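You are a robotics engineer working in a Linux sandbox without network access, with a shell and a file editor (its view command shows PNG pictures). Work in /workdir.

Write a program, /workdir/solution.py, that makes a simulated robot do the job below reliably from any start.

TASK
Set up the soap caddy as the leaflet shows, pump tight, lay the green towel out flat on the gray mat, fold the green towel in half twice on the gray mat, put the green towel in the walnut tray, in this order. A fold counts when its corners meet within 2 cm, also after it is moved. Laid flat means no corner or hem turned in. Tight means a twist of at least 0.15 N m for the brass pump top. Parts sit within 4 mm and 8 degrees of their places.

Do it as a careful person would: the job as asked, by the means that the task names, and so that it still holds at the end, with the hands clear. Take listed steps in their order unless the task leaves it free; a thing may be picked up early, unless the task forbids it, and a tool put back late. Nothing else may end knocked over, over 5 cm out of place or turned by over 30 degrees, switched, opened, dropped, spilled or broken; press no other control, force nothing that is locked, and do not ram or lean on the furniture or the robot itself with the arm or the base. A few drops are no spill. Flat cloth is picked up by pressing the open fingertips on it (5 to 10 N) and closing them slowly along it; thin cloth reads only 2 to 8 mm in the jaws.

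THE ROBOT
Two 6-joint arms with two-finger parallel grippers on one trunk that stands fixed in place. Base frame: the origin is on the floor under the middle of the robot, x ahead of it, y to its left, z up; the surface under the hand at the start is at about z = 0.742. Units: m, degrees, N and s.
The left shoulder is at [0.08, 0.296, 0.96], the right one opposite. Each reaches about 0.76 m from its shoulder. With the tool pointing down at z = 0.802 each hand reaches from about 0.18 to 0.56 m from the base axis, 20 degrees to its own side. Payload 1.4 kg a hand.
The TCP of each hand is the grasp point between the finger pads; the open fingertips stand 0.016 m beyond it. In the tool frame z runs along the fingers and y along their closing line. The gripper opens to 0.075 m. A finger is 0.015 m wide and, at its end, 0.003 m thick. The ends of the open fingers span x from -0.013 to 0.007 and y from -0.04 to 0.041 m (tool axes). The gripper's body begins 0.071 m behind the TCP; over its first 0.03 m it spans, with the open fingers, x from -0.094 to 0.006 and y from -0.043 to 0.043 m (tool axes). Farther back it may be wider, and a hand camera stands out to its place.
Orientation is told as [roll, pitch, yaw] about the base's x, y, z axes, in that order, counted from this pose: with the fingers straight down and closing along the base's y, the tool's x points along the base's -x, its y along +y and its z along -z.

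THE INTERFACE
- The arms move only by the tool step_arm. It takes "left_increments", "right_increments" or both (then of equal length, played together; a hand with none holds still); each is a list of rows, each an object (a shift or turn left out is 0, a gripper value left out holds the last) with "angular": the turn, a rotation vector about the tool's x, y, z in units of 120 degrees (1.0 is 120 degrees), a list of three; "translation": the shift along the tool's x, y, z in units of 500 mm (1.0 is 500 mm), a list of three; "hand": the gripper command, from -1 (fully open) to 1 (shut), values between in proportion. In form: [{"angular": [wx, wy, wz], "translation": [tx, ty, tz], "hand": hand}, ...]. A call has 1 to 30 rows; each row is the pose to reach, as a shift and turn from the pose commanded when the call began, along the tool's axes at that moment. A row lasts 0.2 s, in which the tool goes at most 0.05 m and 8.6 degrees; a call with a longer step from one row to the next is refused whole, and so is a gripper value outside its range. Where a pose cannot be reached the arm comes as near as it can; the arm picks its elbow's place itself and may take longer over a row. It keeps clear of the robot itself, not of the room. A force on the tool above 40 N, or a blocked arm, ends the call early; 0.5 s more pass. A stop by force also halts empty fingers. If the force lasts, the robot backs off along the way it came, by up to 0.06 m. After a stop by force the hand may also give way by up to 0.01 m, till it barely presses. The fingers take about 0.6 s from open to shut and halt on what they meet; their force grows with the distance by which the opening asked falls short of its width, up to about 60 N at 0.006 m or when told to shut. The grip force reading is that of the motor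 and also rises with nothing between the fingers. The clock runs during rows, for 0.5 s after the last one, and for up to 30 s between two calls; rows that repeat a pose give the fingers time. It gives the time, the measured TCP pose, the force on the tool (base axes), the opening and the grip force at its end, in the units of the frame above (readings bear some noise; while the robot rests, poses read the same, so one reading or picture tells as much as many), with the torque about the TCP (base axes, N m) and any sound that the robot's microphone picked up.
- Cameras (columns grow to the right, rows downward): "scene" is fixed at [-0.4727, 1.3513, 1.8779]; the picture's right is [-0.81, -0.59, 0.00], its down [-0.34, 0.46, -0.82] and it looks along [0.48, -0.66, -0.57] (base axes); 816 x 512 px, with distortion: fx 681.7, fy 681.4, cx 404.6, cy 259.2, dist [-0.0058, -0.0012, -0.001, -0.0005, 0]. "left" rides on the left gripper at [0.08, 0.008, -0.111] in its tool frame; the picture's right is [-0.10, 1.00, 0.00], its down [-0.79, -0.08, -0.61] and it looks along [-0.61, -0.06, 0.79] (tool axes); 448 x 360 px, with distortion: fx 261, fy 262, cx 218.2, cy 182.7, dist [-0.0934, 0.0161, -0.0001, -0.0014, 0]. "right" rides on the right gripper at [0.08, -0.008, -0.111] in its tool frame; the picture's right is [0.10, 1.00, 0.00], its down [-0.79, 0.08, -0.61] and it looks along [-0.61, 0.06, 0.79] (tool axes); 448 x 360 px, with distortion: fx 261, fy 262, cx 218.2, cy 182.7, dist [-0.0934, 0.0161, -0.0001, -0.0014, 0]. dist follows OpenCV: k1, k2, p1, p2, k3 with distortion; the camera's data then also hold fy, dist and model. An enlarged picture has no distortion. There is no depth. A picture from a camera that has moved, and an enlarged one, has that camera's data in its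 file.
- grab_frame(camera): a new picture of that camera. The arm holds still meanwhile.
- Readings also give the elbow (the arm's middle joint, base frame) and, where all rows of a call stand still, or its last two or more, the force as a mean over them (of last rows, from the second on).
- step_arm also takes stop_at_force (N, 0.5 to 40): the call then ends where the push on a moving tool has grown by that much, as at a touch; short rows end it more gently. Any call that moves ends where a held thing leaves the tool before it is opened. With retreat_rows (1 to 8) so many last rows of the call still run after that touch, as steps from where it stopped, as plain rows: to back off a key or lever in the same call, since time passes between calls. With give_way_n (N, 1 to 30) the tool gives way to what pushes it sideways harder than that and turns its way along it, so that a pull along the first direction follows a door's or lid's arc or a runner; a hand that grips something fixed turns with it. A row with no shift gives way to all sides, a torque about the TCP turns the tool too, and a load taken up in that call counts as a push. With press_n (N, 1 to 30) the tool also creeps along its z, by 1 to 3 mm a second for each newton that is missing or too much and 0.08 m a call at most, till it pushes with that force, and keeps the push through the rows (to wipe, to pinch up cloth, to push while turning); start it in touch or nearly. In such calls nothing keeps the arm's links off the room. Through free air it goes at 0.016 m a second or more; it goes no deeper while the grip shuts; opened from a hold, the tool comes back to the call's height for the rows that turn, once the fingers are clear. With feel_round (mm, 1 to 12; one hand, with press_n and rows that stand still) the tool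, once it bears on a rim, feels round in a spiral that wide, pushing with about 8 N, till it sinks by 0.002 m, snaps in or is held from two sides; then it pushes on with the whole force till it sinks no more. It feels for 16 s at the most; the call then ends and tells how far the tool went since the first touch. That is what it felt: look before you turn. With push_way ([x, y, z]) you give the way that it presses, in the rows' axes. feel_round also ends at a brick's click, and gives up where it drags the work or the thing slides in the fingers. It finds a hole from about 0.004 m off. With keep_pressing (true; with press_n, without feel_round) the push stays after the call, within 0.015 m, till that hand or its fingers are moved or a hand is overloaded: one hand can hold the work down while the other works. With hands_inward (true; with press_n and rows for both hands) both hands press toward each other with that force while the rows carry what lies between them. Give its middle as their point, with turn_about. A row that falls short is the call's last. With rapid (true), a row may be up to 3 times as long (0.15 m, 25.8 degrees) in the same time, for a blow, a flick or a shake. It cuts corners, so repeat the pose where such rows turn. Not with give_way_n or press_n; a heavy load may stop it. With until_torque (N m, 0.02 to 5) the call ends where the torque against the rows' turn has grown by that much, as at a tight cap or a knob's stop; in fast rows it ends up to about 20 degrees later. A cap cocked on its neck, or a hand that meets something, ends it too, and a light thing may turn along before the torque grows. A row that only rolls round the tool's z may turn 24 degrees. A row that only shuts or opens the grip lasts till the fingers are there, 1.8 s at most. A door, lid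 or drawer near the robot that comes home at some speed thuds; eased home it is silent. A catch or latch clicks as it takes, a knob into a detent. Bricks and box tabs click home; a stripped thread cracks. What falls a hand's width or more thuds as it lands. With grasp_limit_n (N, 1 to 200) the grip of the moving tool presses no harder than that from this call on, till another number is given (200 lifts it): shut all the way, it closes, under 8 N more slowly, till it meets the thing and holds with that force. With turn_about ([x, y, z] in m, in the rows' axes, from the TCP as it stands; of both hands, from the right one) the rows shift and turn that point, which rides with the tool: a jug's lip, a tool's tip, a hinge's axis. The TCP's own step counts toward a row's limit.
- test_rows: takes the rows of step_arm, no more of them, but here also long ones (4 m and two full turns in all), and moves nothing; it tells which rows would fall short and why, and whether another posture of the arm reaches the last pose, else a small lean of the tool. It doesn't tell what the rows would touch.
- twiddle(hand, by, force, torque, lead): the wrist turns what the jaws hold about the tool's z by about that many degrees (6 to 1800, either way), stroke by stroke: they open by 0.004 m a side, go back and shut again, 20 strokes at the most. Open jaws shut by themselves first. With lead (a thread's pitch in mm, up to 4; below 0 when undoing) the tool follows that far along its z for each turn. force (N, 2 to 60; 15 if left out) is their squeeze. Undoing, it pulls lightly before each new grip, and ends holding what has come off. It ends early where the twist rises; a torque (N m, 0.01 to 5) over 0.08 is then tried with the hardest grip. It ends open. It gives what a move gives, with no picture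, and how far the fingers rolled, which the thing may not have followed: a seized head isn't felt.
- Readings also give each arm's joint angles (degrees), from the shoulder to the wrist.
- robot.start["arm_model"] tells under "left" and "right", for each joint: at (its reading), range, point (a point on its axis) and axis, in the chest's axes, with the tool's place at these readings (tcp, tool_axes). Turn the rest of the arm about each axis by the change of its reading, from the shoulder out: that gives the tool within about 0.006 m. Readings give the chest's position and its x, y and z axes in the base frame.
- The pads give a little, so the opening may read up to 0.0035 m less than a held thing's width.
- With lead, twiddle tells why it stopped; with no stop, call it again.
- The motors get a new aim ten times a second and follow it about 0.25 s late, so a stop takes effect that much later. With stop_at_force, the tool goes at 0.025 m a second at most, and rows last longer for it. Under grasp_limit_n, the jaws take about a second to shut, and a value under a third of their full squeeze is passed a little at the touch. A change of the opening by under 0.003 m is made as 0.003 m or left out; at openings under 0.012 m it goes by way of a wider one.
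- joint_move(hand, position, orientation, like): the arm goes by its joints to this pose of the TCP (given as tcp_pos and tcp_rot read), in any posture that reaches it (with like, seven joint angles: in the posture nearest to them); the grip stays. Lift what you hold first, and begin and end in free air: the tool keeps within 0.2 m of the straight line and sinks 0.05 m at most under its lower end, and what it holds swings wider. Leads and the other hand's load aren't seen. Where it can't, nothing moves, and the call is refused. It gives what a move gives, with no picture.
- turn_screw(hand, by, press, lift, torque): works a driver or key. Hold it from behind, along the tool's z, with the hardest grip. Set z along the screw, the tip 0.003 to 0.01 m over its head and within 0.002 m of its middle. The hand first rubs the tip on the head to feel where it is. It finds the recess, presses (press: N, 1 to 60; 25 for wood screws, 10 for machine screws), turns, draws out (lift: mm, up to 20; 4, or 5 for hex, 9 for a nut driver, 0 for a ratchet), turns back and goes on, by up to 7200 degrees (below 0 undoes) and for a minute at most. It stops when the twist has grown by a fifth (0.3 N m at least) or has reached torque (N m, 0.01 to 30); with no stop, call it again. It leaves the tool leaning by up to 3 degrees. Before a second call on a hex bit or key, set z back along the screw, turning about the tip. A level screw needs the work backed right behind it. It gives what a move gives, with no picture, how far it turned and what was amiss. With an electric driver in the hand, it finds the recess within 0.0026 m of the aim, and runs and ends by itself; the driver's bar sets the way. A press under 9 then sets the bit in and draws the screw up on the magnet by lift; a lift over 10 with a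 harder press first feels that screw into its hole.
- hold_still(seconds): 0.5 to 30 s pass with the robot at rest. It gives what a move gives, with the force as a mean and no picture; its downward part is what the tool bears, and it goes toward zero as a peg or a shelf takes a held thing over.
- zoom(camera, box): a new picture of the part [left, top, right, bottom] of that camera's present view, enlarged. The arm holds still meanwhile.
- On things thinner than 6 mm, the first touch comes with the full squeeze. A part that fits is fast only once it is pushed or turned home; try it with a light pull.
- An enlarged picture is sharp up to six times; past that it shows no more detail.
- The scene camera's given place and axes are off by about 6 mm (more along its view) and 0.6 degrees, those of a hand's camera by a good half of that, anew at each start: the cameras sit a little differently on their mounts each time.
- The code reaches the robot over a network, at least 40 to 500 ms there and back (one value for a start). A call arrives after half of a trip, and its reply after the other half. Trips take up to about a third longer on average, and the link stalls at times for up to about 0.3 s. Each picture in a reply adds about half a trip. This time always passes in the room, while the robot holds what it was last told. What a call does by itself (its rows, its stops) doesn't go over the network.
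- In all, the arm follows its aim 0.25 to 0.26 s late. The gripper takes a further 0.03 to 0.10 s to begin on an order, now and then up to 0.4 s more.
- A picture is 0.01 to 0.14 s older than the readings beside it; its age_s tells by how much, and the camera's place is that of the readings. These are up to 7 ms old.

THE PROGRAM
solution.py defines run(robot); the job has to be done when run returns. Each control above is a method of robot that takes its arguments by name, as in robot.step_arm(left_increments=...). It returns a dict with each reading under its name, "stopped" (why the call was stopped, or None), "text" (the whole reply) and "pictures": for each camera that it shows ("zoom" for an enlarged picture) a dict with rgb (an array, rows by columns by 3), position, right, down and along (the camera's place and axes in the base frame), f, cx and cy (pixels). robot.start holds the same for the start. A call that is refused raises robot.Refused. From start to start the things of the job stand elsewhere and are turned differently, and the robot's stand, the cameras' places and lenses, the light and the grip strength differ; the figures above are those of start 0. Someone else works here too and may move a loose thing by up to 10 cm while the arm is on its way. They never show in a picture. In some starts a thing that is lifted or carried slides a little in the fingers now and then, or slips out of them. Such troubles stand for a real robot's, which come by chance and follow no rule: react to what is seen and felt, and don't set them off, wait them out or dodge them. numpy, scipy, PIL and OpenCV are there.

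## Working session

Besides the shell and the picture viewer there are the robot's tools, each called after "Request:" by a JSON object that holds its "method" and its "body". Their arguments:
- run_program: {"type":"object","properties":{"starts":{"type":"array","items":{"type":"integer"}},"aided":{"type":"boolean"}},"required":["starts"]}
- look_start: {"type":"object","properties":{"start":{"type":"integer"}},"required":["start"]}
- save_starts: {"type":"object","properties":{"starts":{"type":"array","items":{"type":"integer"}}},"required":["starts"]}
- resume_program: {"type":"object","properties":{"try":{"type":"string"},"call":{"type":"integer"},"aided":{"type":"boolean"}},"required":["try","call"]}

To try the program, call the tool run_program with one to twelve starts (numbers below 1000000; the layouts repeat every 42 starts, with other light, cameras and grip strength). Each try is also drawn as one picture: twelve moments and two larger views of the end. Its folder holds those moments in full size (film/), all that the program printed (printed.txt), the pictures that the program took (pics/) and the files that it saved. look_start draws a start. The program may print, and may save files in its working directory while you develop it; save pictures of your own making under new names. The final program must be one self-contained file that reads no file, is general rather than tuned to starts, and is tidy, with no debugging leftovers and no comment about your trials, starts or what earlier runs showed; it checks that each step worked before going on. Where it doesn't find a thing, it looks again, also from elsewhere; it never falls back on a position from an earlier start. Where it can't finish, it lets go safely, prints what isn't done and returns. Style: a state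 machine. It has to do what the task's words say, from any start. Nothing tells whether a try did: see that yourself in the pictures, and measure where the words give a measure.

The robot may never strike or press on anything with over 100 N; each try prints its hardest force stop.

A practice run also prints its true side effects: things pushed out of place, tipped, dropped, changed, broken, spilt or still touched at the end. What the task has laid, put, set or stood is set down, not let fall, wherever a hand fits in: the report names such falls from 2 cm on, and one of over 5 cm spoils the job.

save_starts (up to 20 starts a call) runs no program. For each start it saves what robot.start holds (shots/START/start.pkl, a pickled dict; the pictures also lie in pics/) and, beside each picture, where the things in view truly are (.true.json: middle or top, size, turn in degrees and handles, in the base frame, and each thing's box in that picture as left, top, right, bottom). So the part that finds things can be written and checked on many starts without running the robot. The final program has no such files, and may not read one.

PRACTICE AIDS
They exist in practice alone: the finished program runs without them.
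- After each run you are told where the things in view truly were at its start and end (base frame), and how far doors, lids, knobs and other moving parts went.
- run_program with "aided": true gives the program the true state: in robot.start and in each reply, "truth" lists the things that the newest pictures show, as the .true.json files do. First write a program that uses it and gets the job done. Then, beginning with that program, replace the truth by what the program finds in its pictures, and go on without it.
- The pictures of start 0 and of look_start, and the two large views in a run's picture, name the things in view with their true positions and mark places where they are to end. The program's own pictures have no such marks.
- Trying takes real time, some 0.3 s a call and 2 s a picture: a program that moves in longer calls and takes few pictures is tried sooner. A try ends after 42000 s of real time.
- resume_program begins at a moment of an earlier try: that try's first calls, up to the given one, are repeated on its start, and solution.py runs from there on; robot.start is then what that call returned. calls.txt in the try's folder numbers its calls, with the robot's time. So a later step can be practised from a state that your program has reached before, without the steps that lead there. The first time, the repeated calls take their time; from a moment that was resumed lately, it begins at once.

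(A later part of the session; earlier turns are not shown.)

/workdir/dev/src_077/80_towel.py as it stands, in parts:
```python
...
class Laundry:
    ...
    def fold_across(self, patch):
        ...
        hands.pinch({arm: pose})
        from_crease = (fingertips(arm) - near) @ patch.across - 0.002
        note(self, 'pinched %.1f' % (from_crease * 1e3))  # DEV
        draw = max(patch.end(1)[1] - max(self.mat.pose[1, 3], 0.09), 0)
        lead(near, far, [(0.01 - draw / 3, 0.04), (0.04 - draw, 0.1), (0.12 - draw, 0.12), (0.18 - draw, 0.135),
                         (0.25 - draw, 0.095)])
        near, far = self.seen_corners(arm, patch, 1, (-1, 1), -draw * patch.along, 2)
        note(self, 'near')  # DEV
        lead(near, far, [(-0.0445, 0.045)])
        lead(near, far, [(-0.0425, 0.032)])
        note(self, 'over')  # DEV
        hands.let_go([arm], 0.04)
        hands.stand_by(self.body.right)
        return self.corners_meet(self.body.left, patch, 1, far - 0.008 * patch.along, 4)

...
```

```bash
cd /workdir/dev; cat src/50_scout.py; cat src/40_motion.py
```

```text
# ---------------------------------------------------------------- finding things

RINGS = ((0.2, 0.98, 0), (0.3, 1.04, 12), (0.35, 1.09, 30))
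SWINGS = {'left': ((-40, 15, 70), (55, 20, -20), (-25, 5, 35)), 'right': ((-40, 5), (5, -25, -55), (-50, -15))}
PARTS = ('bottle', 'candle', 'stand', 'dish', 'soap', 'pump')
ROOM_TO_THE_RIGHT = 0.59
TABLE_AREA = ((0.12, -0.75), (0.9, 0.85))
TIPPINGS = [0 * UP, *heading(np.arange(8) * np.pi / 4) * 11 * DEG, *heading(np.arange(12) * np.pi / 6) * 22 * DEG]
TILES = np.stack(grid(np.arange(0.3, 0.8, 0.15), np.arange(-0.6, 0.7, 0.15), [TABLE]), -1)


def glimpse(views, thing):
    """Finds a large thing roughly, in single pictures of an arm that is not calibrated yet."""
    tries = []
    for view in views:
        middles = TILES[norm(TILES - view.on_level([224, 70], TABLE)) < 0.2]
        tries.append(scan([view], thing, middles, np.arange(0, 360, 10) * DEG, ROBOT_BODY))
    thing.pose, score = ranked(tries)[0]
    if score < 0.35:
        raise Setback(f'the {thing.name} was not found')


class Scout:
    """Finds the things with the hands' cameras, and calibrates the arms on them."""

    def __init__(self, body):
        self.body, self.things = body, body.things
        self.scenery = list(body.things.values())

    def sweep(self, arm):
        """Views of all of the table on the arm's side."""
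        views = []
        for ring, swings in zip(RINGS, SWINGS[arm.side]):
            for swing in swings:
                self.body.travel(arm, self.body.posture(arm, swing, *ring))
                views.append(self.body.picture(arm))
        return views

    def circle(self, arm, thing, distances, slant, width=None):
        """Views of a thing from different sides."""
        views, target = [], thing.centre()
        for distance in distances:
            self.body.aim(arm, target, distance, views, slant, thing)
            views.append(self.body.picture(arm, *((target, width) if width else ())))
        return views

    def find(self, views, thing, tumbled=False):
        """Sets the pose of a thing from these views, or clears it; gives the evidence."""
        solids = self.body.solids(thing) + ROBOT_BODY
        stand, caddy, bottle = (self.things[name] for name in ('stand', 'caddy', 'bottle'))
        if np.ptp(thing.points) > 0.15:
            tries = [scan(views, thing, TILES, np.arange(-28, 29, 7) * DEG, solids)]
        else:
            tries = [seek(views, thing, self.scenery, TABLE_AREA, TABLE, tumbled)]
        if tumbled and thing.name in PARTS and caddy.pose is not None:
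            area = caddy.pose[:2, 3] + [[-0.09], [0.09]]
            tries.append(seek(views, thing, self.scenery, area, TABLE + CADDY_HEIGHT, tumbled))
        holders = (stand, STAND_HEIGHT), (bottle, THREAD_START), (bottle, THREAD_END)
        for holder, height in holders if thing.name == 'pump' else ():
            if holder.pose is not None:
                poses = holder.pose @ shift(height * UP) @ turn('z', np.arange(0, 360, 10) * DEG)
                tries.append(best_pose(views, thing, poses, solids, 0.03, 0.003))
        pose, score = ranked(tries)[0]
        thing.pose = pose if score > 0.15 else None
        return score

    def survey_left(self):
        """Calibrates the left arm on the caddy and finds what stands around it."""
        arm, caddy = self.body.left, self.things['caddy']
        self.body.park(self.body.right)
        views = self.sweep(arm)
        glimpse(views[:6], caddy)
        views += self.circle(arm, caddy, [0.3, 0.22] * 4, 25 * DEG)
        calibrate(arm.rig, views, [caddy], [caddy])
        for name in ('leaflet', 'mat'):
            self.find(views[:9], self.things[name])
        for name in PARTS:
            self.find(views, self.things[name])
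        loose = {thing: usual_freedom(thing) for thing in self.scenery if thing.pose is not None}
        Fit(views, loose, (), self.scenery, [arm.rig]).run((6, 3, 2))
        del self.body.unseen['table']
        if self.things['leaflet'].pose is not None:
            del self.body.unseen['ahead']

    def survey_right(self):
        """Calibrates the right arm on the tray and on what the left arm has seen: the mat and the caddy."""
        body, mat, tray = self.body, self.things['mat'], self.things['tray']
        body.unseen['table'] = OVER_THE_TABLE
        body.park(body.left)
        views = self.sweep(body.right)
        glimpse(views[:4], tray)
        views += self.circle(body.right, tray, [0.32, 0.25] * 3, 25 * DEG)
        calibrate(body.right.rig, views, [mat, tray], [tray])
        views += self.circle(body.right, mat, [0.42, 0.3] * 3, 25 * DEG)
        Fit(views, {tray: ON_TABLE}, [mat, self.things['caddy']], self.scenery, [body.right.rig]).run((10, 6, 3, 2))
        body.unseen['right'] = Solid(shift([0.5, mat.pose[1, 3] - ROOM_TO_THE_RIGHT - 0.5, 1]), (2, 1, 2))
        del body.unseen['table']

    def find_spout(self, views, span=180):
        pump = self.things['pump']
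        spout = Thing('spout', pump.colour, pump.pieces[3:5], [])
        poses = pump.pose @ turn('z', np.arange(-span, span + 1, 4) * DEG)
        lowest = apply(poses, spout.points)[..., 2].min(1)
        poses = poses[lowest >= min(TABLE - 0.003, lowest.max())]
        pose, score = best_pose(views, spout, poses, self.body.solids(pump) + pump.solids()[:2], 0, 1)
        if score > 0.2:
            pump.pose = pose

    def find_wick(self, arm, views):
        """Turns the candle's pose over if the end that shows best belies it: only the top has the wick."""
        candle, views = self.things['candle'], list(views)
        for _ in range(4):
            facing = [unit(view.eye - candle.centre()) @ candle.pose[:3, 2] for view in views]
            best = np.abs(facing).argmax()
            if abs(facing[best]) > 0.5:
                break
            self.body.aim(arm, candle.centre(), 0.21, views[2:], 55 * DEG, candle)
            views.append(self.body.picture(arm, candle.centre(), 0.14))
        end = ball(0.003) * np.linspace(0, 1, 8)[:, None, None] + 2 * candle.middle * (facing[best] > 0)
        redness = sample(views[best].hue[..., 0], views[best].project(apply(candle.pose, end)))
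        print(' wick', facing[best], np.median(redness) - redness.min())  # DEV
        if (np.median(redness) - redness.min() > 0.14) != (facing[best] > 0):
            candle.pose = candle.pose @ shift(2 * candle.middle) @ turn('x', np.pi)

    def refit(self, views, thing, pose, freedom, reaches):
        """Fits a thing in these views, starting from a pose; gives its new pose and the evidence."""
        before, thing.pose = thing.pose, pose
        caddy = self.things['caddy']
        anchors = [caddy] if thing.base else []
        Fit(views, {thing: freedom}, anchors, self.scenery, known_cameras=len(views) == 1).run(reaches)
        if thing.name == 'pump' and thing is not self.body.left.held:
            self.find_spout(views)
        pose, thing.pose = thing.pose, before
        return pose, evidence(views, thing, pose, self.body.solids(thing))[0]

    def confirm(self, views, thing):
        """Fits a thing anew, from two views on also tipped; tells whether it is still about where it was."""
        solids = self.body.solids(thing)
        shifted = best_pose(views, thing, [thing.pose], solids, 0.006, 0.001)[0]
        pose, score = self.refit(views, thing, shifted, usual_freedom(thing), (6, 3, 2))
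        print('confirm', thing.name, round(score, 2), end=' ')  # DEV
        if len(views) > 1:
            poses = [nudged(thing.pose, rise * UP, tip) for tip in TIPPINGS for rise in (0, 0.005, 0.01)]
            start = pose if score > 0.6 else best_pose(views, thing, poses, solids, 0.012, 0.002)[0]
            tipped, better = self.refit(views, thing, start, ANY_WAY, (10, 6, 3, 2))
            print(round(better, 2), np.concatenate(between(pose, tipped))[2:5] * 1e3, end=' ')  # DEV
            may_lean = thing.name == 'pump' or gap(apply(tipped, thing.points), 0.0, solids) < 0.006
            if better > score + 0.07 and (may_lean or norm(between(pose, tipped)[1]) < 3 * DEG):
                pose, score = tipped, better
        print(np.concatenate(between(thing.pose, pose))[[0, 1, 2, 5]] * 1e3)  # DEV
        if score >= 0.3:
            thing.pose = pose
        return score >= 0.3

    def is_gone(self, views, thing):
        """Whether these views show the thing's place, and show it empty."""
        solids = self.body.solids(thing) + ROBOT_BODY
        shown = [view for view in views if norm(view.eye - thing.centre()) < 0.45
                 and view.share_of(thing, solids) > 0.6]
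        return bool(shown) and best_pose(shown, thing, [thing.pose], solids, 0.004, 0.001)[1] < 0.25

    def search(self, arm, thing, views):
        """Finds a thing that is not where it was: in these views, else from higher up, else all over the table."""
        self.body.unseen['table'] = OVER_THE_TABLE
        last = np.append((arm.pose() if thing.pose is None else thing.pose)[:2, 3], TABLE + 0.03)
        thing.pose, views = None, list(views)
        self.follow_bases()
        for distance in (0.3, 0.36):
            self.body.aim(arm, last, distance, views[-1:])
            views.append(self.body.picture(arm))
        if self.find(views, thing, tumbled=True) < 0.4:
            views += self.sweep(arm)
            if self.find(views, thing, tumbled=True) < 0.2:
                raise Setback(f'the {thing.name} was not found')
        self.follow_bases()
        del self.body.unseen['table']

    def follow_bases(self):
        for thing in self.scenery:
            if thing.base:
                thing.pose = None if thing.base.pose is None else thing.base.pose @ thing.pose_on_base

    def refresh_caddy(self, views):
        """Fits the caddy anew, which the work on it may have shifted, and takes its parts along."""
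        caddy = self.things['caddy']
        before = caddy.pose  # DEV
        Fit(views, {caddy: STEADY}, (), self.scenery).run((8, 4, 2))
        print('caddy', round(evidence(views, caddy, caddy.pose, self.body.solids(caddy))[0], 2), np.concatenate(between(before, caddy.pose))[[0, 1, 5]] * 1e3, end=' ')  # DEV
        self.follow_bases()

    def doubtful_parts(self, arm):
        """The names of the seated parts that a look at the whole caddy does not bear out."""
        views = self.circle(arm, self.things['caddy'], (0.27, 0.27), 25 * DEG, 0.24)
        self.refresh_caddy(views)
        scores = {name: best_pose(views, part, [part.pose], self.body.solids(part), 0.002, 0.001)[1]
                  for name, part in self.things.items() if part.base}
        print('check', {name: round(score, 2) for name, score in scores.items()})  # DEV
        return [name for name, score in scores.items() if score < 0.3]

    def inspect(self, arm, thing):
        """Looks closely at a part from two sides, and checks that what stands around it is still there."""
        views = []
        self.follow_bases()
        for _ in range(4):
            if thing.pose is None:
                self.search(arm, thing, views)
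            views, closer = [], []
            for _ in range(2):
                self.body.aim(arm, thing.centre(), 0.21, views, 20 * DEG, thing)
                views.append(self.body.picture(arm))
                closer.append(self.body.picture(arm, thing.centre(), 0.14))
            around = [self.things[name] for name in ('caddy',) + PARTS if name != thing.name]
            gone = [other for other in around if not other.base and (other.pose is None or self.is_gone(views, other))]
            for lost in gone:
                print('lost', lost.name)  # DEV
                self.search(arm, lost, views)
            if thing.base:
                self.refresh_caddy(views + closer)
            if self.confirm(closer, thing):
                return self.find_wick(arm, closer) if thing.name == 'candle' else None
            print('lost', thing.name)  # DEV
            thing.base = None
            self.search(arm, thing, views)
        raise Setback(f'the {thing.name} could not be made out')


# ---------------------------------------------------------------- moving

FRICTION = np.array([0.24, 0.6, 0.56, 0.28, 0.34, 0.27]) * DEG
JOINT_COST = np.array([1.3, 1.3, 1.1, 0.9, 0.9, 0.8])
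TABLE_SLAB = Solid(shift([0.5, 0, TABLE - 0.5]), (2, 3, 1))
OVER_THE_TABLE = Solid(shift([0.7, 0, 0.345]), (1, 2, 1))
FULL_SQUEEZE = 200
LINE_OF_SIGHT = unit(np.array([0.0, -0.36, 1.0]))


class Arm:
    """One arm: its latest readings, what it holds, and its calibrated kinematics.

    Joint angles are in the motors' terms, poses are true ones. The wind is how far the command
    leads each joint to overcome its friction; the slack is what the last picture showed to be off.
    """

    def __init__(self, side, start):
        self.side, self.way = side, 1 if side == 'left' else -1
        self.play, self.wind, self.slack = np.zeros((3, 6))
        self.opening = OPEN
        self.held, self.grasp = None, None
        self.note(start)
        self.rig = Rig(side, inverse(forward(side, self.joints)) @ stated_camera(start['pictures'][side]))

    def note(self, reply):
        roll, pitch, yaw = np.array(reply[f'{self.side}_tcp_rot']) * DEG
        pose = shift(reply[f'{self.side}_tcp_pos']) @ turn('z', yaw) @ turn('y', pitch) @ turn('x', roll)
        self.joints = backward(self.side, pose @ turn('y', np.pi))
        self.width = reply[f'{self.side}_grip_width']
        self.carry_along()

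    def carry_along(self):
        if self.held:
            self.held.pose = self.pose() @ self.grasp

    def frames(self, joints):
        return link_frames(self.side, joints + self.rig.error(joints, self.play) + self.slack)

    def pose(self, joints=None):
        return tool_pose(self.frames(self.joints if joints is None else joints))

    def solve(self, poses):
        joints = true = backward(self.side, poses) - self.slack
        for _ in range(3):
            joints = true - self.rig.error(np.maximum(joints, JOINT_LOW - JOINT_RESERVE), self.play)
        return joints

    def outward(self, place):
        """The direction from the arm's base to a place."""
        return bearing(place - ARM_BASE[self.side])

    def balls(self, joints):
        """The arm and the hand's body as balls: centres and radii. The camera is the last."""
        frames = self.frames(joints)
        sets = [(frames[link], np.array(balls)) for link, balls in ARM_BALLS.items()]
        sets.append((tool_pose(frames), HAND_BALLS))
        return (np.concatenate([apply(frame, balls[:, :3]) for frame, balls in sets], -2),
                np.concatenate([balls[:, 3] for _, balls in sets]))

    def obstacle(self, joints=None):
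        joints = self.joints if joints is None else joints
        centres, radii = self.balls(joints)
        fingers = apply(self.pose(joints), finger_points(self.width)[::4])
        return Balls(np.vstack([centres, fingers]), np.concatenate([radii, np.full(len(fingers), 0.008)]))

    def room(self, joints, obstacles, points):
        """Clearance of the arm and of these points of the tool frame, for each set of joint angles."""
        centres, radii = self.balls(joints)
        links = len(radii) - len(HAND_BALLS)
        to_itself = (norm(centres[..., :links, :] - centres[..., -1:, :]) - radii[:links] - radii[-1]).min(-1)
        moving = len(ARM_BALLS[1])
        body = np.minimum(to_itself, gap(centres[..., moving:, :], radii[moving:], obstacles)) - 0.004
        return np.minimum(body, gap(apply(self.pose(joints), points), 0.0, obstacles))

    def tool_points(self):
        """The fingers and what they hold, as points of the tool frame."""
        load = [solid.skin() for solid in self.held.solids(self.grasp)] if self.held else []
        return np.vstack([finger_points(self.width)] + load)

    def commands(self, path):
        """The joint angles to command along a path, from the present ones on, and the winds there."""
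        path = np.vstack([self.joints, path])
        winds = [self.wind]
        for step in np.diff(path, axis=0):
            winds.append(np.clip(winds[-1] + 5 * step, -FRICTION, FRICTION))
        return path + winds, np.array(winds)


def hand_yaw(arm):
    return bearing(arm.pose()[:3, 1]) - np.pi / 2


def joint_line(first, second):
    count = int(np.abs(second - first).max() / (1.5 * DEG)) + 1
    return np.linspace(first, second, count + 1)[1:]


def resample(values, stations, wanted):
    return np.stack([np.interp(wanted, stations, column) for column in np.transpose(values)], -1)


def as_row(step, opening):
    return {'translation': (step[:3, 3] / 0.5).tolist(),
            'angular': (Rotation.from_matrix(step[:3, :3]).as_rotvec() / (120 * DEG)).tolist(),
            'hand': float(np.clip(1 - 2 * opening / OPEN, -1, 1))}


class Body:
    """The robot with what it knows of the room: moves that keep clear of things, and pictures."""

    def __init__(self, robot):
        self.robot = robot
        self.left, self.right = Arm('left', robot.start), Arm('right', robot.start)
        self.things = make_things()
        self.unseen = {'table': OVER_THE_TABLE, 'ahead': Solid(shift([1.02, 0, 0.88]), (1, 2, 0.3)),
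                       'right': Solid(shift([0.5, -0.93, 1]), (2, 1, 2))}
        self.random = np.random.default_rng(0)
        self.woods, self.reply = {'left': [], 'right': []}, robot.start

    def other(self, arm):
        return self.left if arm is self.right else self.right

    def solids(self, *but):
        return others(self.things.values(), *but)

    def furniture(self):
        return [TABLE_SLAB, *ROBOT_BODY, *self.unseen.values()]

    def obstacles(self, arm, *but):
        return self.furniture() + self.solids(arm.held, *but) + [self.other(arm).obstacle()]

    def send(self, **arguments):
        """Calls step_arm and takes in its readings; tells whether the rows ran to their end."""
        self.reply = self.robot.step_arm(**arguments)
        self.left.note(self.reply)
        self.right.note(self.reply)
        if self.left.held and 'left the tool' in (self.reply['stopped'] or ''):
            self.lose(self.left)
        return not self.reply['stopped'] and 'out of reach' not in self.reply['text']

    def drive(self, paths, pace=0.04, twist=8 * DEG, wait=0, **options):
        """Plays paths of joint angles (equally long, by arm); tells whether they ran to their end."""
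        plans = {arm: arm.commands(path) for arm, path in paths.items()}
        effort = 1e-6
        for arm, (commands, _) in plans.items():
            poses = forward(arm.side, commands)
            steps = inverse(poses[:-1]) @ poses[1:]
            effort = np.maximum(effort, np.maximum(norm(steps[:, :3, 3]) / pace,
                                                   Rotation.from_matrix(steps[:, :3, :3]).magnitude() / twist))
        stations = np.concatenate([[0], np.cumsum(effort)])
        moments = np.append(np.linspace(0, stations[-1], int(np.ceil(stations[-1])) + 1), [stations[-1]] * wait)
        for first in range(0, len(moments) - 1, 30):
            chunk, rows = moments[first:first + 31], {}
            for arm, (commands, winds) in plans.items():
                poses = forward(arm.side, resample(commands, stations, chunk))
                rows[f'{arm.side}_increments'] = [as_row(step, arm.opening) for step in inverse(poses[0]) @ poses[1:]]
                arm.wind = resample(winds, stations, chunk[-1])
                for step in np.diff(resample(commands - winds, stations, chunk), axis=0):
                    arm.play = np.clip(arm.play + step / 0.003, -1, 1)
            if not self.send(**rows, **options):
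                return False
        return True

    @staticmethod
    def lose(arm):
        thing, arm.held.pose, arm.held = arm.held, None, None
        raise Setback(f'the {thing.name} slipped out of the jaws')

    def follow(self, courses, **options):
        """Moves tools through poses (equally many, by arm)."""
        paths = {arm: arm.solve(np.array(poses)) for arm, poses in courses.items()}
        for arm, path in paths.items():
            if leeway(path, JOINT_RESERVE).min() < min(0, leeway(arm.joints, JOINT_RESERVE)):
                raise Setback(f"a move lies beyond the {arm.side} arm's reach")
        return self.drive(paths, **options)

    def glide(self, arm, *poses, **options):
        """Moves the tool in straight lines through the poses."""
        corners = [arm.pose(), *poses]
        return self.follow({arm: np.vstack([line(a, b, 0.004, 2 * DEG) for a, b in zip(corners, poses)])}, **options)

    def rise(self, arm, height=0.055):
        """Lifts the tool straight up, as far of that height as it reaches; anew if it only ceased to press."""
        top = arm.pose()[2, 3] + height
        for _ in range(3):
            path = arm.solve(raised(arm.pose(), np.arange(0.005, top - arm.pose()[2, 3] + 0.001, 0.005)))
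            path = path[:np.append(leeway(path, JOINT_RESERVE) >= 0, False).argmin()]
            if len(path):
                self.drive({arm: path}, pace=0.015)
            if not len(path) or between(arm.pose(), arm.pose(path[-1]))[0][2] < 0.012:
                break

    def settle(self, arm, pose, within=0.0006, tries=3):
        """Works off what the soft joints leave of the way to a pose in free air."""
        for _ in range(tries):
            offset, vector = between(arm.pose(), pose)
            if norm(offset * [1, 1, 0.6]) < within and norm(vector) < 15 * within:
                break
            self.glide(arm, pose)

    def set_jaws(self, arms, opening, force=FULL_SQUEEZE, wait=1, **options):
        for arm in arms:
            arm.opening = opening
        return self.drive({arm: [arm.joints] for arm in arms}, wait=wait, grasp_limit_n=force, **options)

    def waypoints(self, arm, ends):
        """Joint angles that a detour may pass: above the straight way, beside it, and anywhere near."""
        first, last = arm.pose(ends)
        midway, normal = line(first, last, 0.08, 1.0), self.random.normal
        above = [raised(pose, np.array([0.025, 0.05, 0.09, 0.14, 0.18])) for pose in [first, *midway]]
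        beside = shift(normal(size=(50, 3)) * [0.08, 0.08, 0.008]) @ self.random.choice(midway, 50)
        scattered = ends.mean(0) + normal(size=(120, 6)) * [0.4, 0.4, 0.4, 0.5, 0.3, 0.7]
        return np.vstack([arm.solve(np.vstack(above + [beside] * bool(arm.held))), scattered])

    def route(self, arm, goal, margin):
        """A clear path of joint angles to the goal, or None. What is held stays low, and upright if it is."""
        obstacles, points = self.obstacles(arm), arm.tool_points()
        ends = np.array([arm.joints, goal])
        end_poses, end_room = arm.pose(ends), arm.room(ends, obstacles, points)
        upright = arm.held and (end_poses @ arm.grasp)[:, 2, 2].min() > 0.95

        def allowed(joints):
            poses = arm.pose(joints)
            needed = (end_room + 0.2 * cdist(poses[:, :3, 3], end_poses[:, :3, 3])).min(-1) - 0.002
            good = arm.room(joints, obstacles, points) >= np.minimum(margin, needed)
            if arm.held:
                good &= poses[:, 2, 3] < end_poses[:, 2, 3].max() + 0.2
            return good & ((poses @ arm.grasp)[:, 2, 2] > 0.92) if upright else good

        if end_room[1] < -0.005:
            return None
        if allowed(joint_line(*ends)).all():
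            return joint_line(*ends)
        stops = self.waypoints(arm, ends)
        stops = np.vstack([ends, stops[(leeway(stops) > 3 * DEG) & allowed(stops)][:55]])
        costs = cdist(stops * JOINT_COST, stops * JOINT_COST) + 0.1
        if arm.held:
            costs += 12 * np.maximum(arm.pose(stops)[:, 2, 3] - end_poses[:, 2, 3].max(), 0)
        for share in (0.5, 0.25, 0.75):
            i, j = np.nonzero(np.triu(np.isfinite(costs), 1))
            barred = ~allowed(stops[i] + share * (stops[j] - stops[i]))
            costs[i[barred], j[barred]] = costs[j[barred], i[barred]] = np.inf
        for _ in range(250):
            distances, previous = dijkstra(costs, indices=1, return_predecessors=True)
            if not np.isfinite(distances[0]):
                break
            here, legs = 0, []
            while here != 1:
                legs.append(joint_line(stops[here], stops[previous[here]]))
                if not allowed(legs[-1]).all():
                    costs[here, previous[here]] = costs[previous[here], here] = np.inf
                    break
                here = previous[here]
            else:
                return np.vstack(legs)
        return None

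    def travel(self, arm, pose, margin=0.018, **options):
        """Takes the tool to a pose on a path that keeps clear of everything known."""
        arm.slack = np.zeros(6)
        goal = arm.solve(pose)
        routes = (self.route(arm, goal, share * margin) for share in (1, 0.7, 0.5) if leeway(goal, JOINT_RESERVE) > 0)
        path = next((route for route in routes if route is not None), None)
        if path is None:
            raise Setback(f'no clear way for the {arm.side} arm')
        if not self.drive({arm: path}, **options):
            raise Setback(f'the {arm.side} arm was stopped on its way')

    def posture(self, arm, swing, reach, height, tilt, twist=0):
        """A pose given about the arm's own base, in degrees; swing and twist count away from the other arm."""
        way = arm.way * DEG
        place = ARM_BASE[arm.side] * [1, 1, 0] + reach * heading(swing * way) + height * UP
        return hand_pose(place, (swing + twist) * way, tilt * DEG)

    def park(self, arm):
        self.travel(arm, self.posture(arm, -3, 0.26, 0.99, 10))

    def picture(self, arm, target=None, width=None):
        """A view from the hand's camera: the whole one, or enlarged to that width around a target."""
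        box = WHOLE_VIEW
        if target is not None:
            local = apply(inverse(arm.pose() @ arm.rig.mount()), target)
            size = np.array(WHOLE_VIEW[2:])
            half = size / 2 * np.clip(260 * width / norm(local) / size[1], 0.25, 1)
            middle = np.clip(size / 2 + 255 * local[:2] / local[2], half, size - half)
            box = np.concatenate([middle - half, middle + half]).round().astype(int).tolist()
        picture = self.robot.zoom(camera=arm.side, box=box)['pictures']['zoom']
        view = View(picture, arm, self.woods[arm.side])
        view.blank(self.other(arm).obstacle())
        self.woods[arm.side].append(view.wood)
        return view

    def aim(self, arm, target, distance, unlike=(), slant=0.0, subject=None, insistence=1.5):
        """Brings the camera to look at a target, from near the given slant and unlike the given views."""
        yaw, tilt, lean, span = grid(np.arange(-180, 180, 15) * DEG, np.arange(-35, 66, 10) * DEG,
                                     np.array([-20, 0, 20]) * DEG, distance * np.array([0.85, 1, 1.2, 1.5]))
        cameras = hand_pose(np.zeros(3), yaw, tilt, lean) @ arm.rig.mount()
        rays = cameras[:, :3, :3] @ LINE_OF_SIGHT
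        eyes = target - rays * span[:, None]
        poses = hand_pose(eyes - cameras[:, :3, 3], yaw, tilt, lean)
        joints = arm.solve(poses)
        cost = 0.4 * norm((joints - arm.joints) * JOINT_COST) + 2.5 * np.abs(np.log(span / distance))
        cost += insistence * (np.arccos(-rays[:, 2]) - slant) ** 2
        for view in unlike:
            cost += 2 * np.exp(-(norm(rays - unit(target - view.eye)) / 0.45) ** 2)
        order = np.argsort(cost)
        obstacles, points = self.obstacles(arm), arm.tool_points()[::3]
        screens = [solid for solid in self.solids(subject) + ROBOT_BODY if solid.distance(target) > 0.015]
        for batch in np.array_split(order[leeway(joints[order]) > 4 * DEG], 8):
            for k in batch[arm.room(joints[batch], obstacles, points) > 0.025]:
                if not any(solid.hides(eyes[k], target, 0.008) for solid in screens):
                    return self.travel(arm, poses[k])
        raise Setback(f'no place for the {arm.side} camera to look from')
```

```bash
cd /workdir/dev; cat src/60_parts.py
```

```text
# ---------------------------------------------------------------- handling the parts

PAD = np.array([-0.001, 0.0, 0.009])
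IDLE_TORQUE, TIGHT = 0.1, 0.295
LIGHT_PUSH = 3.0
SPOUT = np.array([[0.018, 0, 0.04], [0.024, 0, 0.04], [0.03, 0, 0.04], [0.032, 0, 0.035]])
HOLDS = {'bottle': [(range(0, 360, 90), 0.050, (0.050, 0.062))],
         'candle': [(range(0, 360, 30), 0.042, (0.030, 0.040))],
         'dish': [((90, 270), 0.056, (0.015, 0.017, 0.019))],
         'soap': [((90, 270), 0.040, (0.018, 0.020, 0.022)), ((0, 180), 0.060, (0.018, 0.020, 0.022))],
         'pump': [(range(0, 360, 12), 0.030, (0.010, 0.014))]}
SEATS = {'bottle': ('caddy', BOTTLE_POCKET, 0.014, 90),
         'pump': ('bottle', (BOTTLE_HEIGHT + TUBE_LENGTH) * UP, BOTTLE_HEIGHT + TUBE_LENGTH - THREAD_START, 15),
         'candle': ('caddy', CANDLE_POCKET, 0.008, 30),
         'dish': ('caddy', DISH_POCKET, 0.006, 180),
         'soap': ('dish', 0.018 * UP, 0.010, 180)}


def spout_room(grips, widths):
    """How far the pump's spout stays from the fingers, for tool poses in the pump's frame."""
    x, y, z = np.moveaxis(apply(inverse(grips), SPOUT), -1, 0)
    inside = np.asarray(widths)[..., None] / 2 + 0.001 - np.abs(y)
    return np.max([x - 0.006, z - FINGERTIP, (z - x - 0.024) * 0.7, inside], 0).min(-1) - 0.003


def shortfall(value, least, plenty):
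    """A cost that is nothing at plenty, rises to 4 toward the least, and is endless below it."""
    return np.where(value < least, np.inf, 4 * np.clip((plenty - value) / (plenty - least), 0, 1) ** 2)


class Grips:
    """The ways to hold a part: tool poses in its own frame, widths between the jaws, and costs.

    The pump's collar can also be taken by its two ends, which serves to fetch it from a tight place.
    """

    def __init__(self, thing):
        kinds = []
        for yaws, width, heights in HOLDS[thing.name]:
            offsets = (0, -0.012, 0.012) if thing.name == 'dish' else (0,)
            yaw, tilt, height, offset = grid(np.array(yaws) * DEG, np.arange(-150, 151, 6) * DEG, heights, offsets)
            poses = hand_pose(np.stack([0 * offset, offset, height], -1), yaw, tilt) @ shift(-PAD)
            costs = (height - heights[0]) / np.ptp(heights) + 30 * np.abs(offset) + (width > 0.058)
            kinds.append((poses, np.full(len(poses), width), costs))
        if thing.name == 'pump':
            ends = np.array([hand_pose(0.01 * UP, np.arange(0, 360, 10) * DEG, 0, way * np.pi / 2) for way in (-1, 1)])
            kinds.append((np.vstack(ends) @ shift([0, 0, -FINGERTIP - 0.005]), np.full(72, 0.02), np.full(72, 2.0)))
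        self.poses, self.widths, self.costs = (np.concatenate(column) for column in zip(*kinds))
        if thing.name == 'pump':
            self.costs += shortfall(spout_room(self.poses, self.widths), 0.001, 0.008)


class Seat:
    """Where a part belongs in another thing: the poses that count, how deep it goes in, and how deep past a rim."""

    def __init__(self, things, name):
        base, mouth, self.depth, period = SEATS[name]
        self.part, self.base = things[name], things[base]
        self.rim = self.depth - TUBE_LENGTH * (name == 'pump')
        self.own_poses = shift(mouth - self.depth * UP) @ turn('z', np.arange(0, 360, period) * DEG)

    def poses(self):
        return self.base.pose @ self.own_poses

    def is_near(self):
        return self.part.pose is not None and norm(self.part.pose[:3, 3] - self.poses()[0, :3, 3]) < 0.015

    def is_entered(self):
        """Whether the part is the pump and has its tube in the bottle."""
        return self.rim < self.depth and self.is_near()

    def assume_filled(self, number):
        self.part.base, self.part.pose_on_base = self.base, self.own_poses[number]
        self.part.pose = self.poses()[number]

    def is_filled(self):
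        """Whether the part, as last seen, sits in its seat. If so it goes with its base from now on.

        A part that was felt to go all the way into a pocket cannot be far aside, whatever the pictures say.
        """
        part = self.part
        pose = min(self.poses(), key=lambda pose: norm(between(pose, part.pose)[1]))
        offset, vector = between(pose, part.pose)
        if part.name == 'pump':
            offset[2] -= np.clip(offset[2], THREAD_END - THREAD_START, 0)
        if part.name in ('pump', 'candle'):
            vector[2] = 0
        aside = 0.007 if part.base and part.name != 'pump' else 0.003
        filled = norm(offset[:2]) < aside and abs(offset[2]) < 0.003 and norm(vector) < 4 * DEG
        if part.base: print(' filled', filled, offset * 1e3, vector / DEG)  # DEV
        if filled and part.name != 'pump':
            part.pose = nudged(pose, np.clip(offset, -0.0005, 0.0005), np.clip(vector, -DEG, DEG) * UP)
        part.base, part.pose_on_base = self.base if filled else None, inverse(self.base.pose) @ part.pose
        return filled


class Fitter:
    """Takes up the parts with the left hand and puts them in their seats."""

    def __init__(self, body, scout):
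        self.body, self.scout, self.arm, self.things = body, scout, body.left, body.things

    def effort(self, thing, pose, grips):
        """For each grip, the cost of holding the thing so at this pose, and of coming down to it."""
        arm, costs = self.arm, np.full(len(grips.costs), np.inf)
        tools = pose @ grips.poses
        some = np.nonzero(np.isfinite(grips.costs) & (tools[:, 2, 2] < -0.15) & (np.abs(tools[:, 2, 1]) < 0.4))[0]
        joints = np.stack([arm.solve(raised(tools[some], height)) for height in (0, 0.025, 0.06)], 1)
        reach = shortfall(leeway(joints).min(1), 2 * DEG, 10 * DEG) / 2
        obstacles = self.body.obstacles(arm, thing)
        for width in np.unique(grips.widths):
            these = np.isfinite(reach) & (grips.widths[some] == width)
            room = arm.room(joints[these], obstacles, finger_points(width + 0.008)).min(1)
            slant = np.arccos(-tools[some[these], 2, 2].clip(-1, 1))
            costs[some[these]] = (reach[these] + shortfall(room, 0.0005, 0.008) + 0.6 * slant ** 2
                                  + 0.6 * joints[these, 0, 4] ** 2 + 0.1 * joints[these, 0, 5] ** 2)
        return costs

    def stopovers(self, thing):
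        """Poses on the mat in which a part can be put down, to be taken up with another grip."""
        attitude = turn('x', np.pi / 2 * (thing.pose[2, 2] < -0.5))
        if thing.name == 'pump':
            attitude = max((lying for lying, _ in attitudes(thing, True)), key=lambda a: a[2] @ thing.pose[2])
        spots = apply(self.things['mat'].pose, [(0, y, 0.03) for y in (0.07, -0.06)])
        spots[:, 0] += np.clip(0.36 - spots[:, 0], -0.08, 0.08)
        spot = spots[gap(spots[:, None], 0.0, self.body.solids(thing), 0.08).argmax()]
        return shift(spot * [1, 1, 0]) @ turn('z', np.arange(0, 360, 15) * DEG) @ thing.resting(attitude, MAT_TOP)

    def plan_stopover(self, thing, grips, setting):
        """The cost, the grip's number and the pose of the best stopover, given each grip's cost at the end."""
        taking, plans = grips.costs + self.effort(thing, thing.pose, grips), []
        for pose in self.stopovers(thing):
            there = self.effort(thing, pose, grips)
            first, second = taking + there, grips.costs + there + setting
            plans.append((first.min() + second.min(), first.argmin(), pose))
        return min(plans, key=lambda plan: plan[0])

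    def plan(self, seat):
        """The grip, its width, the number of the seat's pose to use, and the pose of a stopover if one is needed."""
        thing, grips = seat.part, Grips(seat.part)
        taking = grips.costs + self.effort(thing, thing.pose, grips)
        setting = np.array([self.effort(thing, pose, grips) + seat.is_entered() * 9 * norm(between(pose, thing.pose)[1])
                            for pose in seat.poses()])
        number, grip = np.unravel_index((taking + setting).argmin(), setting.shape)
        cost, stopover = taking[grip] + setting[number, grip], None
        if not cost < taking.min() + setting.min() + 5:
            detour = self.plan_stopover(thing, grips, setting.min(0))
            if detour[0] + 1 < cost:
                cost, grip, stopover = detour
        if not np.isfinite(cost):
            raise Setback(f'no way to take the {thing.name}')
        print('plan', thing.name, round(cost, 1), round(taking[grip], 1), stopover is None)  # DEV
        return grips.poses[grip], grips.widths[grip], number, stopover

    def take(self, thing, grip, width, lift=0.03):
        body, arm = self.body, self.arm
        descent = arm.solve(raised(thing.pose @ grip, np.array([0.004, 0.025])))
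        rooms = {extra: arm.room(descent, body.obstacles(arm, thing), finger_points(width + extra)).min()
                 for extra in np.arange(0.008, min(0.031 if width > 0.025 else 0.011, OPEN - width), 0.002)}
        arm.opening = width + max(rooms, key=lambda extra: min(extra / 2, rooms[extra]) + extra / 100)
        body.travel(arm, raised(thing.pose @ grip, 0.06))
        for height in (0.035, 0.0):
            views = [body.picture(arm, thing.centre(), 0.16)]
            if not self.scout.confirm(views, thing) and self.scout.is_gone(views, thing):
                raise Setback(f'the {thing.name} has moved')
            goal = raised(thing.pose @ grip, height)
            if not body.glide(arm, goal, pace=0.01):
                raise Setback(f'the hand met something over the {thing.name}')
            body.settle(arm, goal, 0.001, 2)
        body.set_jaws([arm], 0.0, 45 if thing.name == 'pump' else 25)
        print(' grip', arm.width, end='')  # DEV
        if not -0.005 < arm.width - width < 0.003:
            raise Setback(f'the jaws missed the {thing.name}')
        for seat in (Seat(self.things, name) for name in SEATS):
            if seat.base is thing and seat.is_near():
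                seat.part.base, seat.part.pose_on_base = thing, inverse(thing.pose) @ seat.part.pose
                seat.part.pose = None
        arm.held, arm.grasp = thing, inverse(grip)
        arm.grasp[[0, 2], 3] += apply(inverse(arm.pose()), goal[:3, 3])[[0, 2]]
        body.rise(arm, lift)
        self.check_hold()

    def take_bearings(self, anchor):
        """Corrects where the hand is taken to be, by an anchor and the things that stand around it."""
        arm, view = self.arm, self.body.picture(self.arm)
        poses = {thing: thing.pose for thing in self.scout.scenery
                 if thing.pose is not None and thing not in (anchor, arm.held) and thing.name != 'leaflet'}
        loose = dict.fromkeys(poses, firmness([0.001, 0.001, 0.0001, 0.001, 0.001, 0.01]))
        if anchor.base:
            loose[anchor.base] = firmness([0.0002, 0.0002, 0.0001, 0.001, 0.001, 0.002])
        Fit([view], loose, [anchor], self.scout.scenery).run((6, 3, 2))
        for thing, pose in poses.items():
            thing.pose = pose
        arm.slack = view.slack
        arm.carry_along()
        print(' B', round(evidence([view], anchor, anchor.pose, self.body.solids(anchor))[0], 2), round(norm(arm.slack) * 1e3), end='')  # DEV

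    def check_hold(self):
        """Looks how the part sits in the jaws, in which it may have slid."""
        arm, thing = self.arm, self.arm.held
        if arm.width < 0.012:
            self.body.lose(arm)
        view, solids = self.body.picture(arm, thing.centre(), 0.13), self.body.solids(thing)
        spread = inverse(firmness([0.0004, 0.0002, 0.0004, 0.003, 0.01, 0.003], view.tool[:3, :3]))
        if thing.name == 'pump':
            spread[3:, 3:] += np.outer(thing.pose[:3, 2], thing.pose[:3, 2]) * 0.05 ** 2
            self.scout.find_spout([view], 16)
        pose, score = self.scout.refit([view], thing, thing.pose, inverse(spread), (7, 4, 2))
        if score < 0.5:
            pad = view.tool @ shift(PAD)
            poses = pad @ turn('y', np.arange(-40, 41, 4) * DEG) @ inverse(pad) @ thing.pose
            slid = best_pose([view], thing, poses, solids, 0.024, 0.0015, view.tool[:3, (0, 2)].T)[0]
            slid, better = self.scout.refit([view], thing, slid, inverse(spread) / 10, (7, 4, 2))
            if better > score + 0.15:
                print(' SLID', round(score, 2), end='')  # DEV
                pose, score = slid, better
        print(' H', round(score, 2), np.concatenate(between(arm.grasp, inverse(view.tool) @ pose))[[0, 2, 4]] * 1e3, end='')  # DEV
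        arm.grasp = inverse(view.tool) @ pose
        arm.carry_along()

    def bring(self, pose, settle=True):
        """Moves the held part straight to a pose, unless it has slid so far that the hand would not fit there."""
        arm, tool = self.arm, pose @ inverse(self.arm.grasp)
        room = arm.room(arm.solve(tool), self.body.obstacles(arm), finger_points(arm.width))
        print(' r%.0f' % (room * 1e3), end='')  # DEV
        if room < (-0.002 if settle else -0.007):
            raise Setback(f'the {arm.held.name} has slid in the jaws')
        if not self.body.glide(arm, tool, pace=0.01 if settle else 0.004):
            raise Setback(f'the {arm.held.name} met something')
        if settle:
            self.body.settle(arm, tool)

    def insert(self, seat, goal):
        """Lowers the held part into its seat; where it stands on the rim, lifts it and tries a little aside."""
        arm, part = self.arm, seat.part
        if not seat.is_entered():
            self.body.travel(arm, raised(goal, seat.depth + 0.02) @ inverse(arm.grasp), pace=0.03)
            self.take_bearings(seat.base)
            self.check_hold()
            self.bring(raised(goal, seat.depth + 0.005))
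        heights = []
        for count in range(16):
            aside, rim = shift(heading(2.4 * count) * 0.0004 * count ** 0.5) @ goal, max([seat.rim] + heights[-1:])
            self.bring(raised(aside, rim + 0.004))
            self.take_bearings(seat.base)
            self.check_hold()
            self.bring(raised(aside, rim + 0.003))
            self.bring(raised(aside, -0.003), settle=False)
            on_rim = np.median([height for height in heights if height < 2.5 * seat.rim][-5:] or [0.0])
            heights.append(part.pose[2, 3] - goal[2, 3])
            print(' down', between(goal, part.pose)[0] * 1e3)  # DEV
            if heights[-1] < max(seat.rim - 0.001, on_rim) - 0.6 * seat.rim:
                return
        raise Setback(f'the {part.name} does not go in')

    def put_down(self, pose):
        arm, thing = self.arm, self.arm.held
        self.body.travel(arm, raised(pose, 0.025) @ inverse(arm.grasp), pace=0.03)
        self.check_hold()
        self.bring(raised(pose, -0.002), settle=False)
        self.let_go()
        thing.pose = pose

    def let_go(self):
        """Opens the jaws and lifts them; round an upright pump they open wide enough to pass its spout."""
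        body, arm = self.body, self.arm
        wide = arm.held.name == 'pump' and arm.held.pose[2, 2] > 0.9
        arm.held = None
        body.set_jaws([arm], OPEN if wide else min(OPEN, arm.width + 0.01))
        body.rise(arm)

    def set_aside(self):
        """Puts down on the mat what the hand still holds."""
        arm, poses = self.arm, self.stopovers(self.arm.held)
        grip = SimpleNamespace(poses=inverse(arm.grasp)[None], widths=np.array([arm.width]), costs=np.zeros(1))
        self.put_down(poses[np.argmin([self.effort(arm.held, pose, grip) for pose in poses])])

    def clear_the_way(self):
        """Fetches the pump to the mat first where the seated bottle would bar the way to it."""
        bottle, pump = self.things['bottle'], self.things['pump']
        if pump.pose is None or norm(pump.centre() - ARM_BASE['left']) > 0.6:
            self.scout.inspect(self.arm, pump)
            grips, costs = Grips(pump), []
            for bottle.pose in (Seat(self.things, 'bottle').poses()[0], bottle.pose):
                costs.append((grips.costs + self.effort(pump, pump.pose, grips)).min())
            if costs[0] > costs[1] + 2:
                _, grip, stopover = self.plan_stopover(pump, grips, 0.0)
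                self.take(pump, grips.poses[grip], grips.widths[grip])
                self.put_down(stopover)

    def is_seated(self, name):
        self.scout.inspect(self.arm, self.things[name])
        return Seat(self.things, name).is_filled()

    def place(self, name):
        """Puts a part in its seat, by way of a stopover if need be, until it is seen to sit there."""
        seat = Seat(self.things, name)
        for _ in range(5):
            if self.is_seated(name):
                return
            grip, width, number, stopover = self.plan(seat)
            self.take(seat.part, grip, width, 0.001 if seat.is_entered() else 0.03)
            if stopover is None:
                self.insert(seat, seat.poses()[number])
                self.let_go()
                seat.assume_filled(number)
            else:
                self.put_down(stopover)
        raise Setback(f'the {name} does not sit in its place')

    def plan_stroke(self):
        """Tool poses for the longest clockwise turn of the pump's collar, following the thread down."""
        arm, pump = self.arm, self.things['pump']
        axis = pump.pose[:3, 3]
        yaws, best = arm.outward(axis) + np.arange(126, -127, -3) * DEG, []
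        for tilt in np.arange(8, 29, 4) * DEG:
            poses = hand_pose(axis + 0.012 * UP, yaws, tilt) @ shift(-PAD)
            joints = np.array([arm.solve(poses), arm.solve(raised(poses, 0.048))])
            room = arm.room(joints, self.body.obstacles(arm, pump, pump.base), finger_points(0.05))
            free = (leeway(joints[0]) > DEG) & (leeway(joints[1], JOINT_RESERVE) > DEG) & (room > 0.008).all(0)
            for first in np.nonzero(spout_room(inverse(pump.pose) @ poses, 0.03) > 0.004)[0]:
                length = np.append(free[first:first + 66], False).argmin()
                if length > len(best) + 2:
                    best = poses[first:first + length]
        if len(best) < 10:
            raise Setback('no way to turn the pump')
        return raised(best, -np.arange(len(best)) * THREAD_PITCH * 3 / 360)

    def twist(self, stroke):
        """Turns the gripped pump along a stroke, in bits that shorten as it resists; tells whether it is tight.

        The thread sets the hand's height; the hand only keeps bearing on it lightly.
        """
        body, arm, pump = self.body, self.arm, self.things['pump']
        torque = IDLE_TORQUE
        while len(stroke):
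            bit, stroke = np.split(stroke, [int(np.clip(2 + (TIGHT - torque) / 0.028, 2, 9))])
            sink = 0.001 * np.clip(1 - body.reply['left_contact_force'][2] / LIGHT_PUSH, -1, 1)
            bit, before = raised(bit, arm.pose()[2, 3] - sink - bit[0, 2, 3]), hand_yaw(arm)
            ran = body.follow({arm: bit}, twist=6 * DEG, until_torque=0.25)
            angle, torque = wrap(before - hand_yaw(arm)), body.reply['left_wrist_torque'][2]
            pump.pose = nudged(pump.pose, -angle / (2 * np.pi) * THREAD_PITCH * UP, -angle * UP)
            pump.pose_on_base = inverse(pump.base.pose) @ pump.pose
            if torque > TIGHT or not ran:
                return torque > TIGHT or 'torque' in (body.reply['stopped'] or '')
        return False

    def poise_over_pump(self):
        """Brings the open hand over the pump; tells whether it shows in its place."""
        body, arm, pump = self.body, self.arm, self.things['pump']
        arm.opening = 0.046
        body.travel(arm, raised(self.plan_stroke()[0], 0.048))
        return self.scout.confirm([body.picture(arm, pump.centre(), 0.14)], pump)

    def stroke(self, squeeze):
        """Grips the pump from above and turns it; tells whether it is tight."""
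        body, arm, stroke = self.body, self.arm, self.plan_stroke()
        body.travel(arm, raised(stroke[0], 0.048), margin=0.005)
        body.glide(arm, stroke[0], pace=0.012)
        body.settle(arm, stroke[0], 0.001)
        body.set_jaws([arm], 0.0, squeeze)
        tight = self.twist(stroke)
        body.set_jaws([arm], OPEN)
        body.rise(arm)
        return tight

    def tighten(self):
        """Screws the pump down until it resists with the tight torque; tells whether it then sits low and straight."""
        for count in range(14):
            in_place = self.poise_over_pump()
            tight = in_place and self.stroke(38 if count < 9 else 48)
            if tight or not in_place or count % 7 == 6:
                if not self.is_seated('pump'):
                    return False
                print('height', self.things['pump'].pose_on_base[2, 3])  # DEV
                if tight and self.things['pump'].pose_on_base[2, 3] < THREAD_END + 0.003:
                    return True
        raise Setback('the pump is not tight')
```

```bash
cd /workdir/dev; sed -i 's/(-0.0445, 0.045)/(-0.043, 0.045)/; s/(-0.0425, 0.032)/(-0.041, 0.032)/; s/far - 0.008 \* patch.along, 4/far - 0.007 * patch.along, 4/' src/80_towel.py; diff -r src src_077; python build.py final; cd ..; awk 'length>120' solution.py; grep -c DEV solution.py; wc -l solution.py; python -c "import solution"; grep -n "print(" solution.py; cp solution.py dev/final_078.py; cp -r dev/src dev/src_078; df -h /workdir | tail -1
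```

```text
diff -r src/80_towel.py src_077/80_towel.py
246,247c246,247
<         lead(near, far, [(-0.043, 0.045)])
<         lead(near, far, [(-0.041, 0.032)])
---
>         lead(near, far, [(-0.0445, 0.045)])
>         lead(near, far, [(-0.0425, 0.032)])
251c251
<         return self.corners_meet(self.body.left, patch, 1, far - 0.007 * patch.along, 4)
---
>         return self.corners_meet(self.body.left, patch, 1, far - 0.008 * patch.along, 4)
0
2626 solution.py
2619:                print(f'Setback in "{state}": {trouble}')
2622:        print('Not done: ' + ', '.join(missing) if missing else 'All done')
/dev/vda        252G  9.4G   72G  12% /
```

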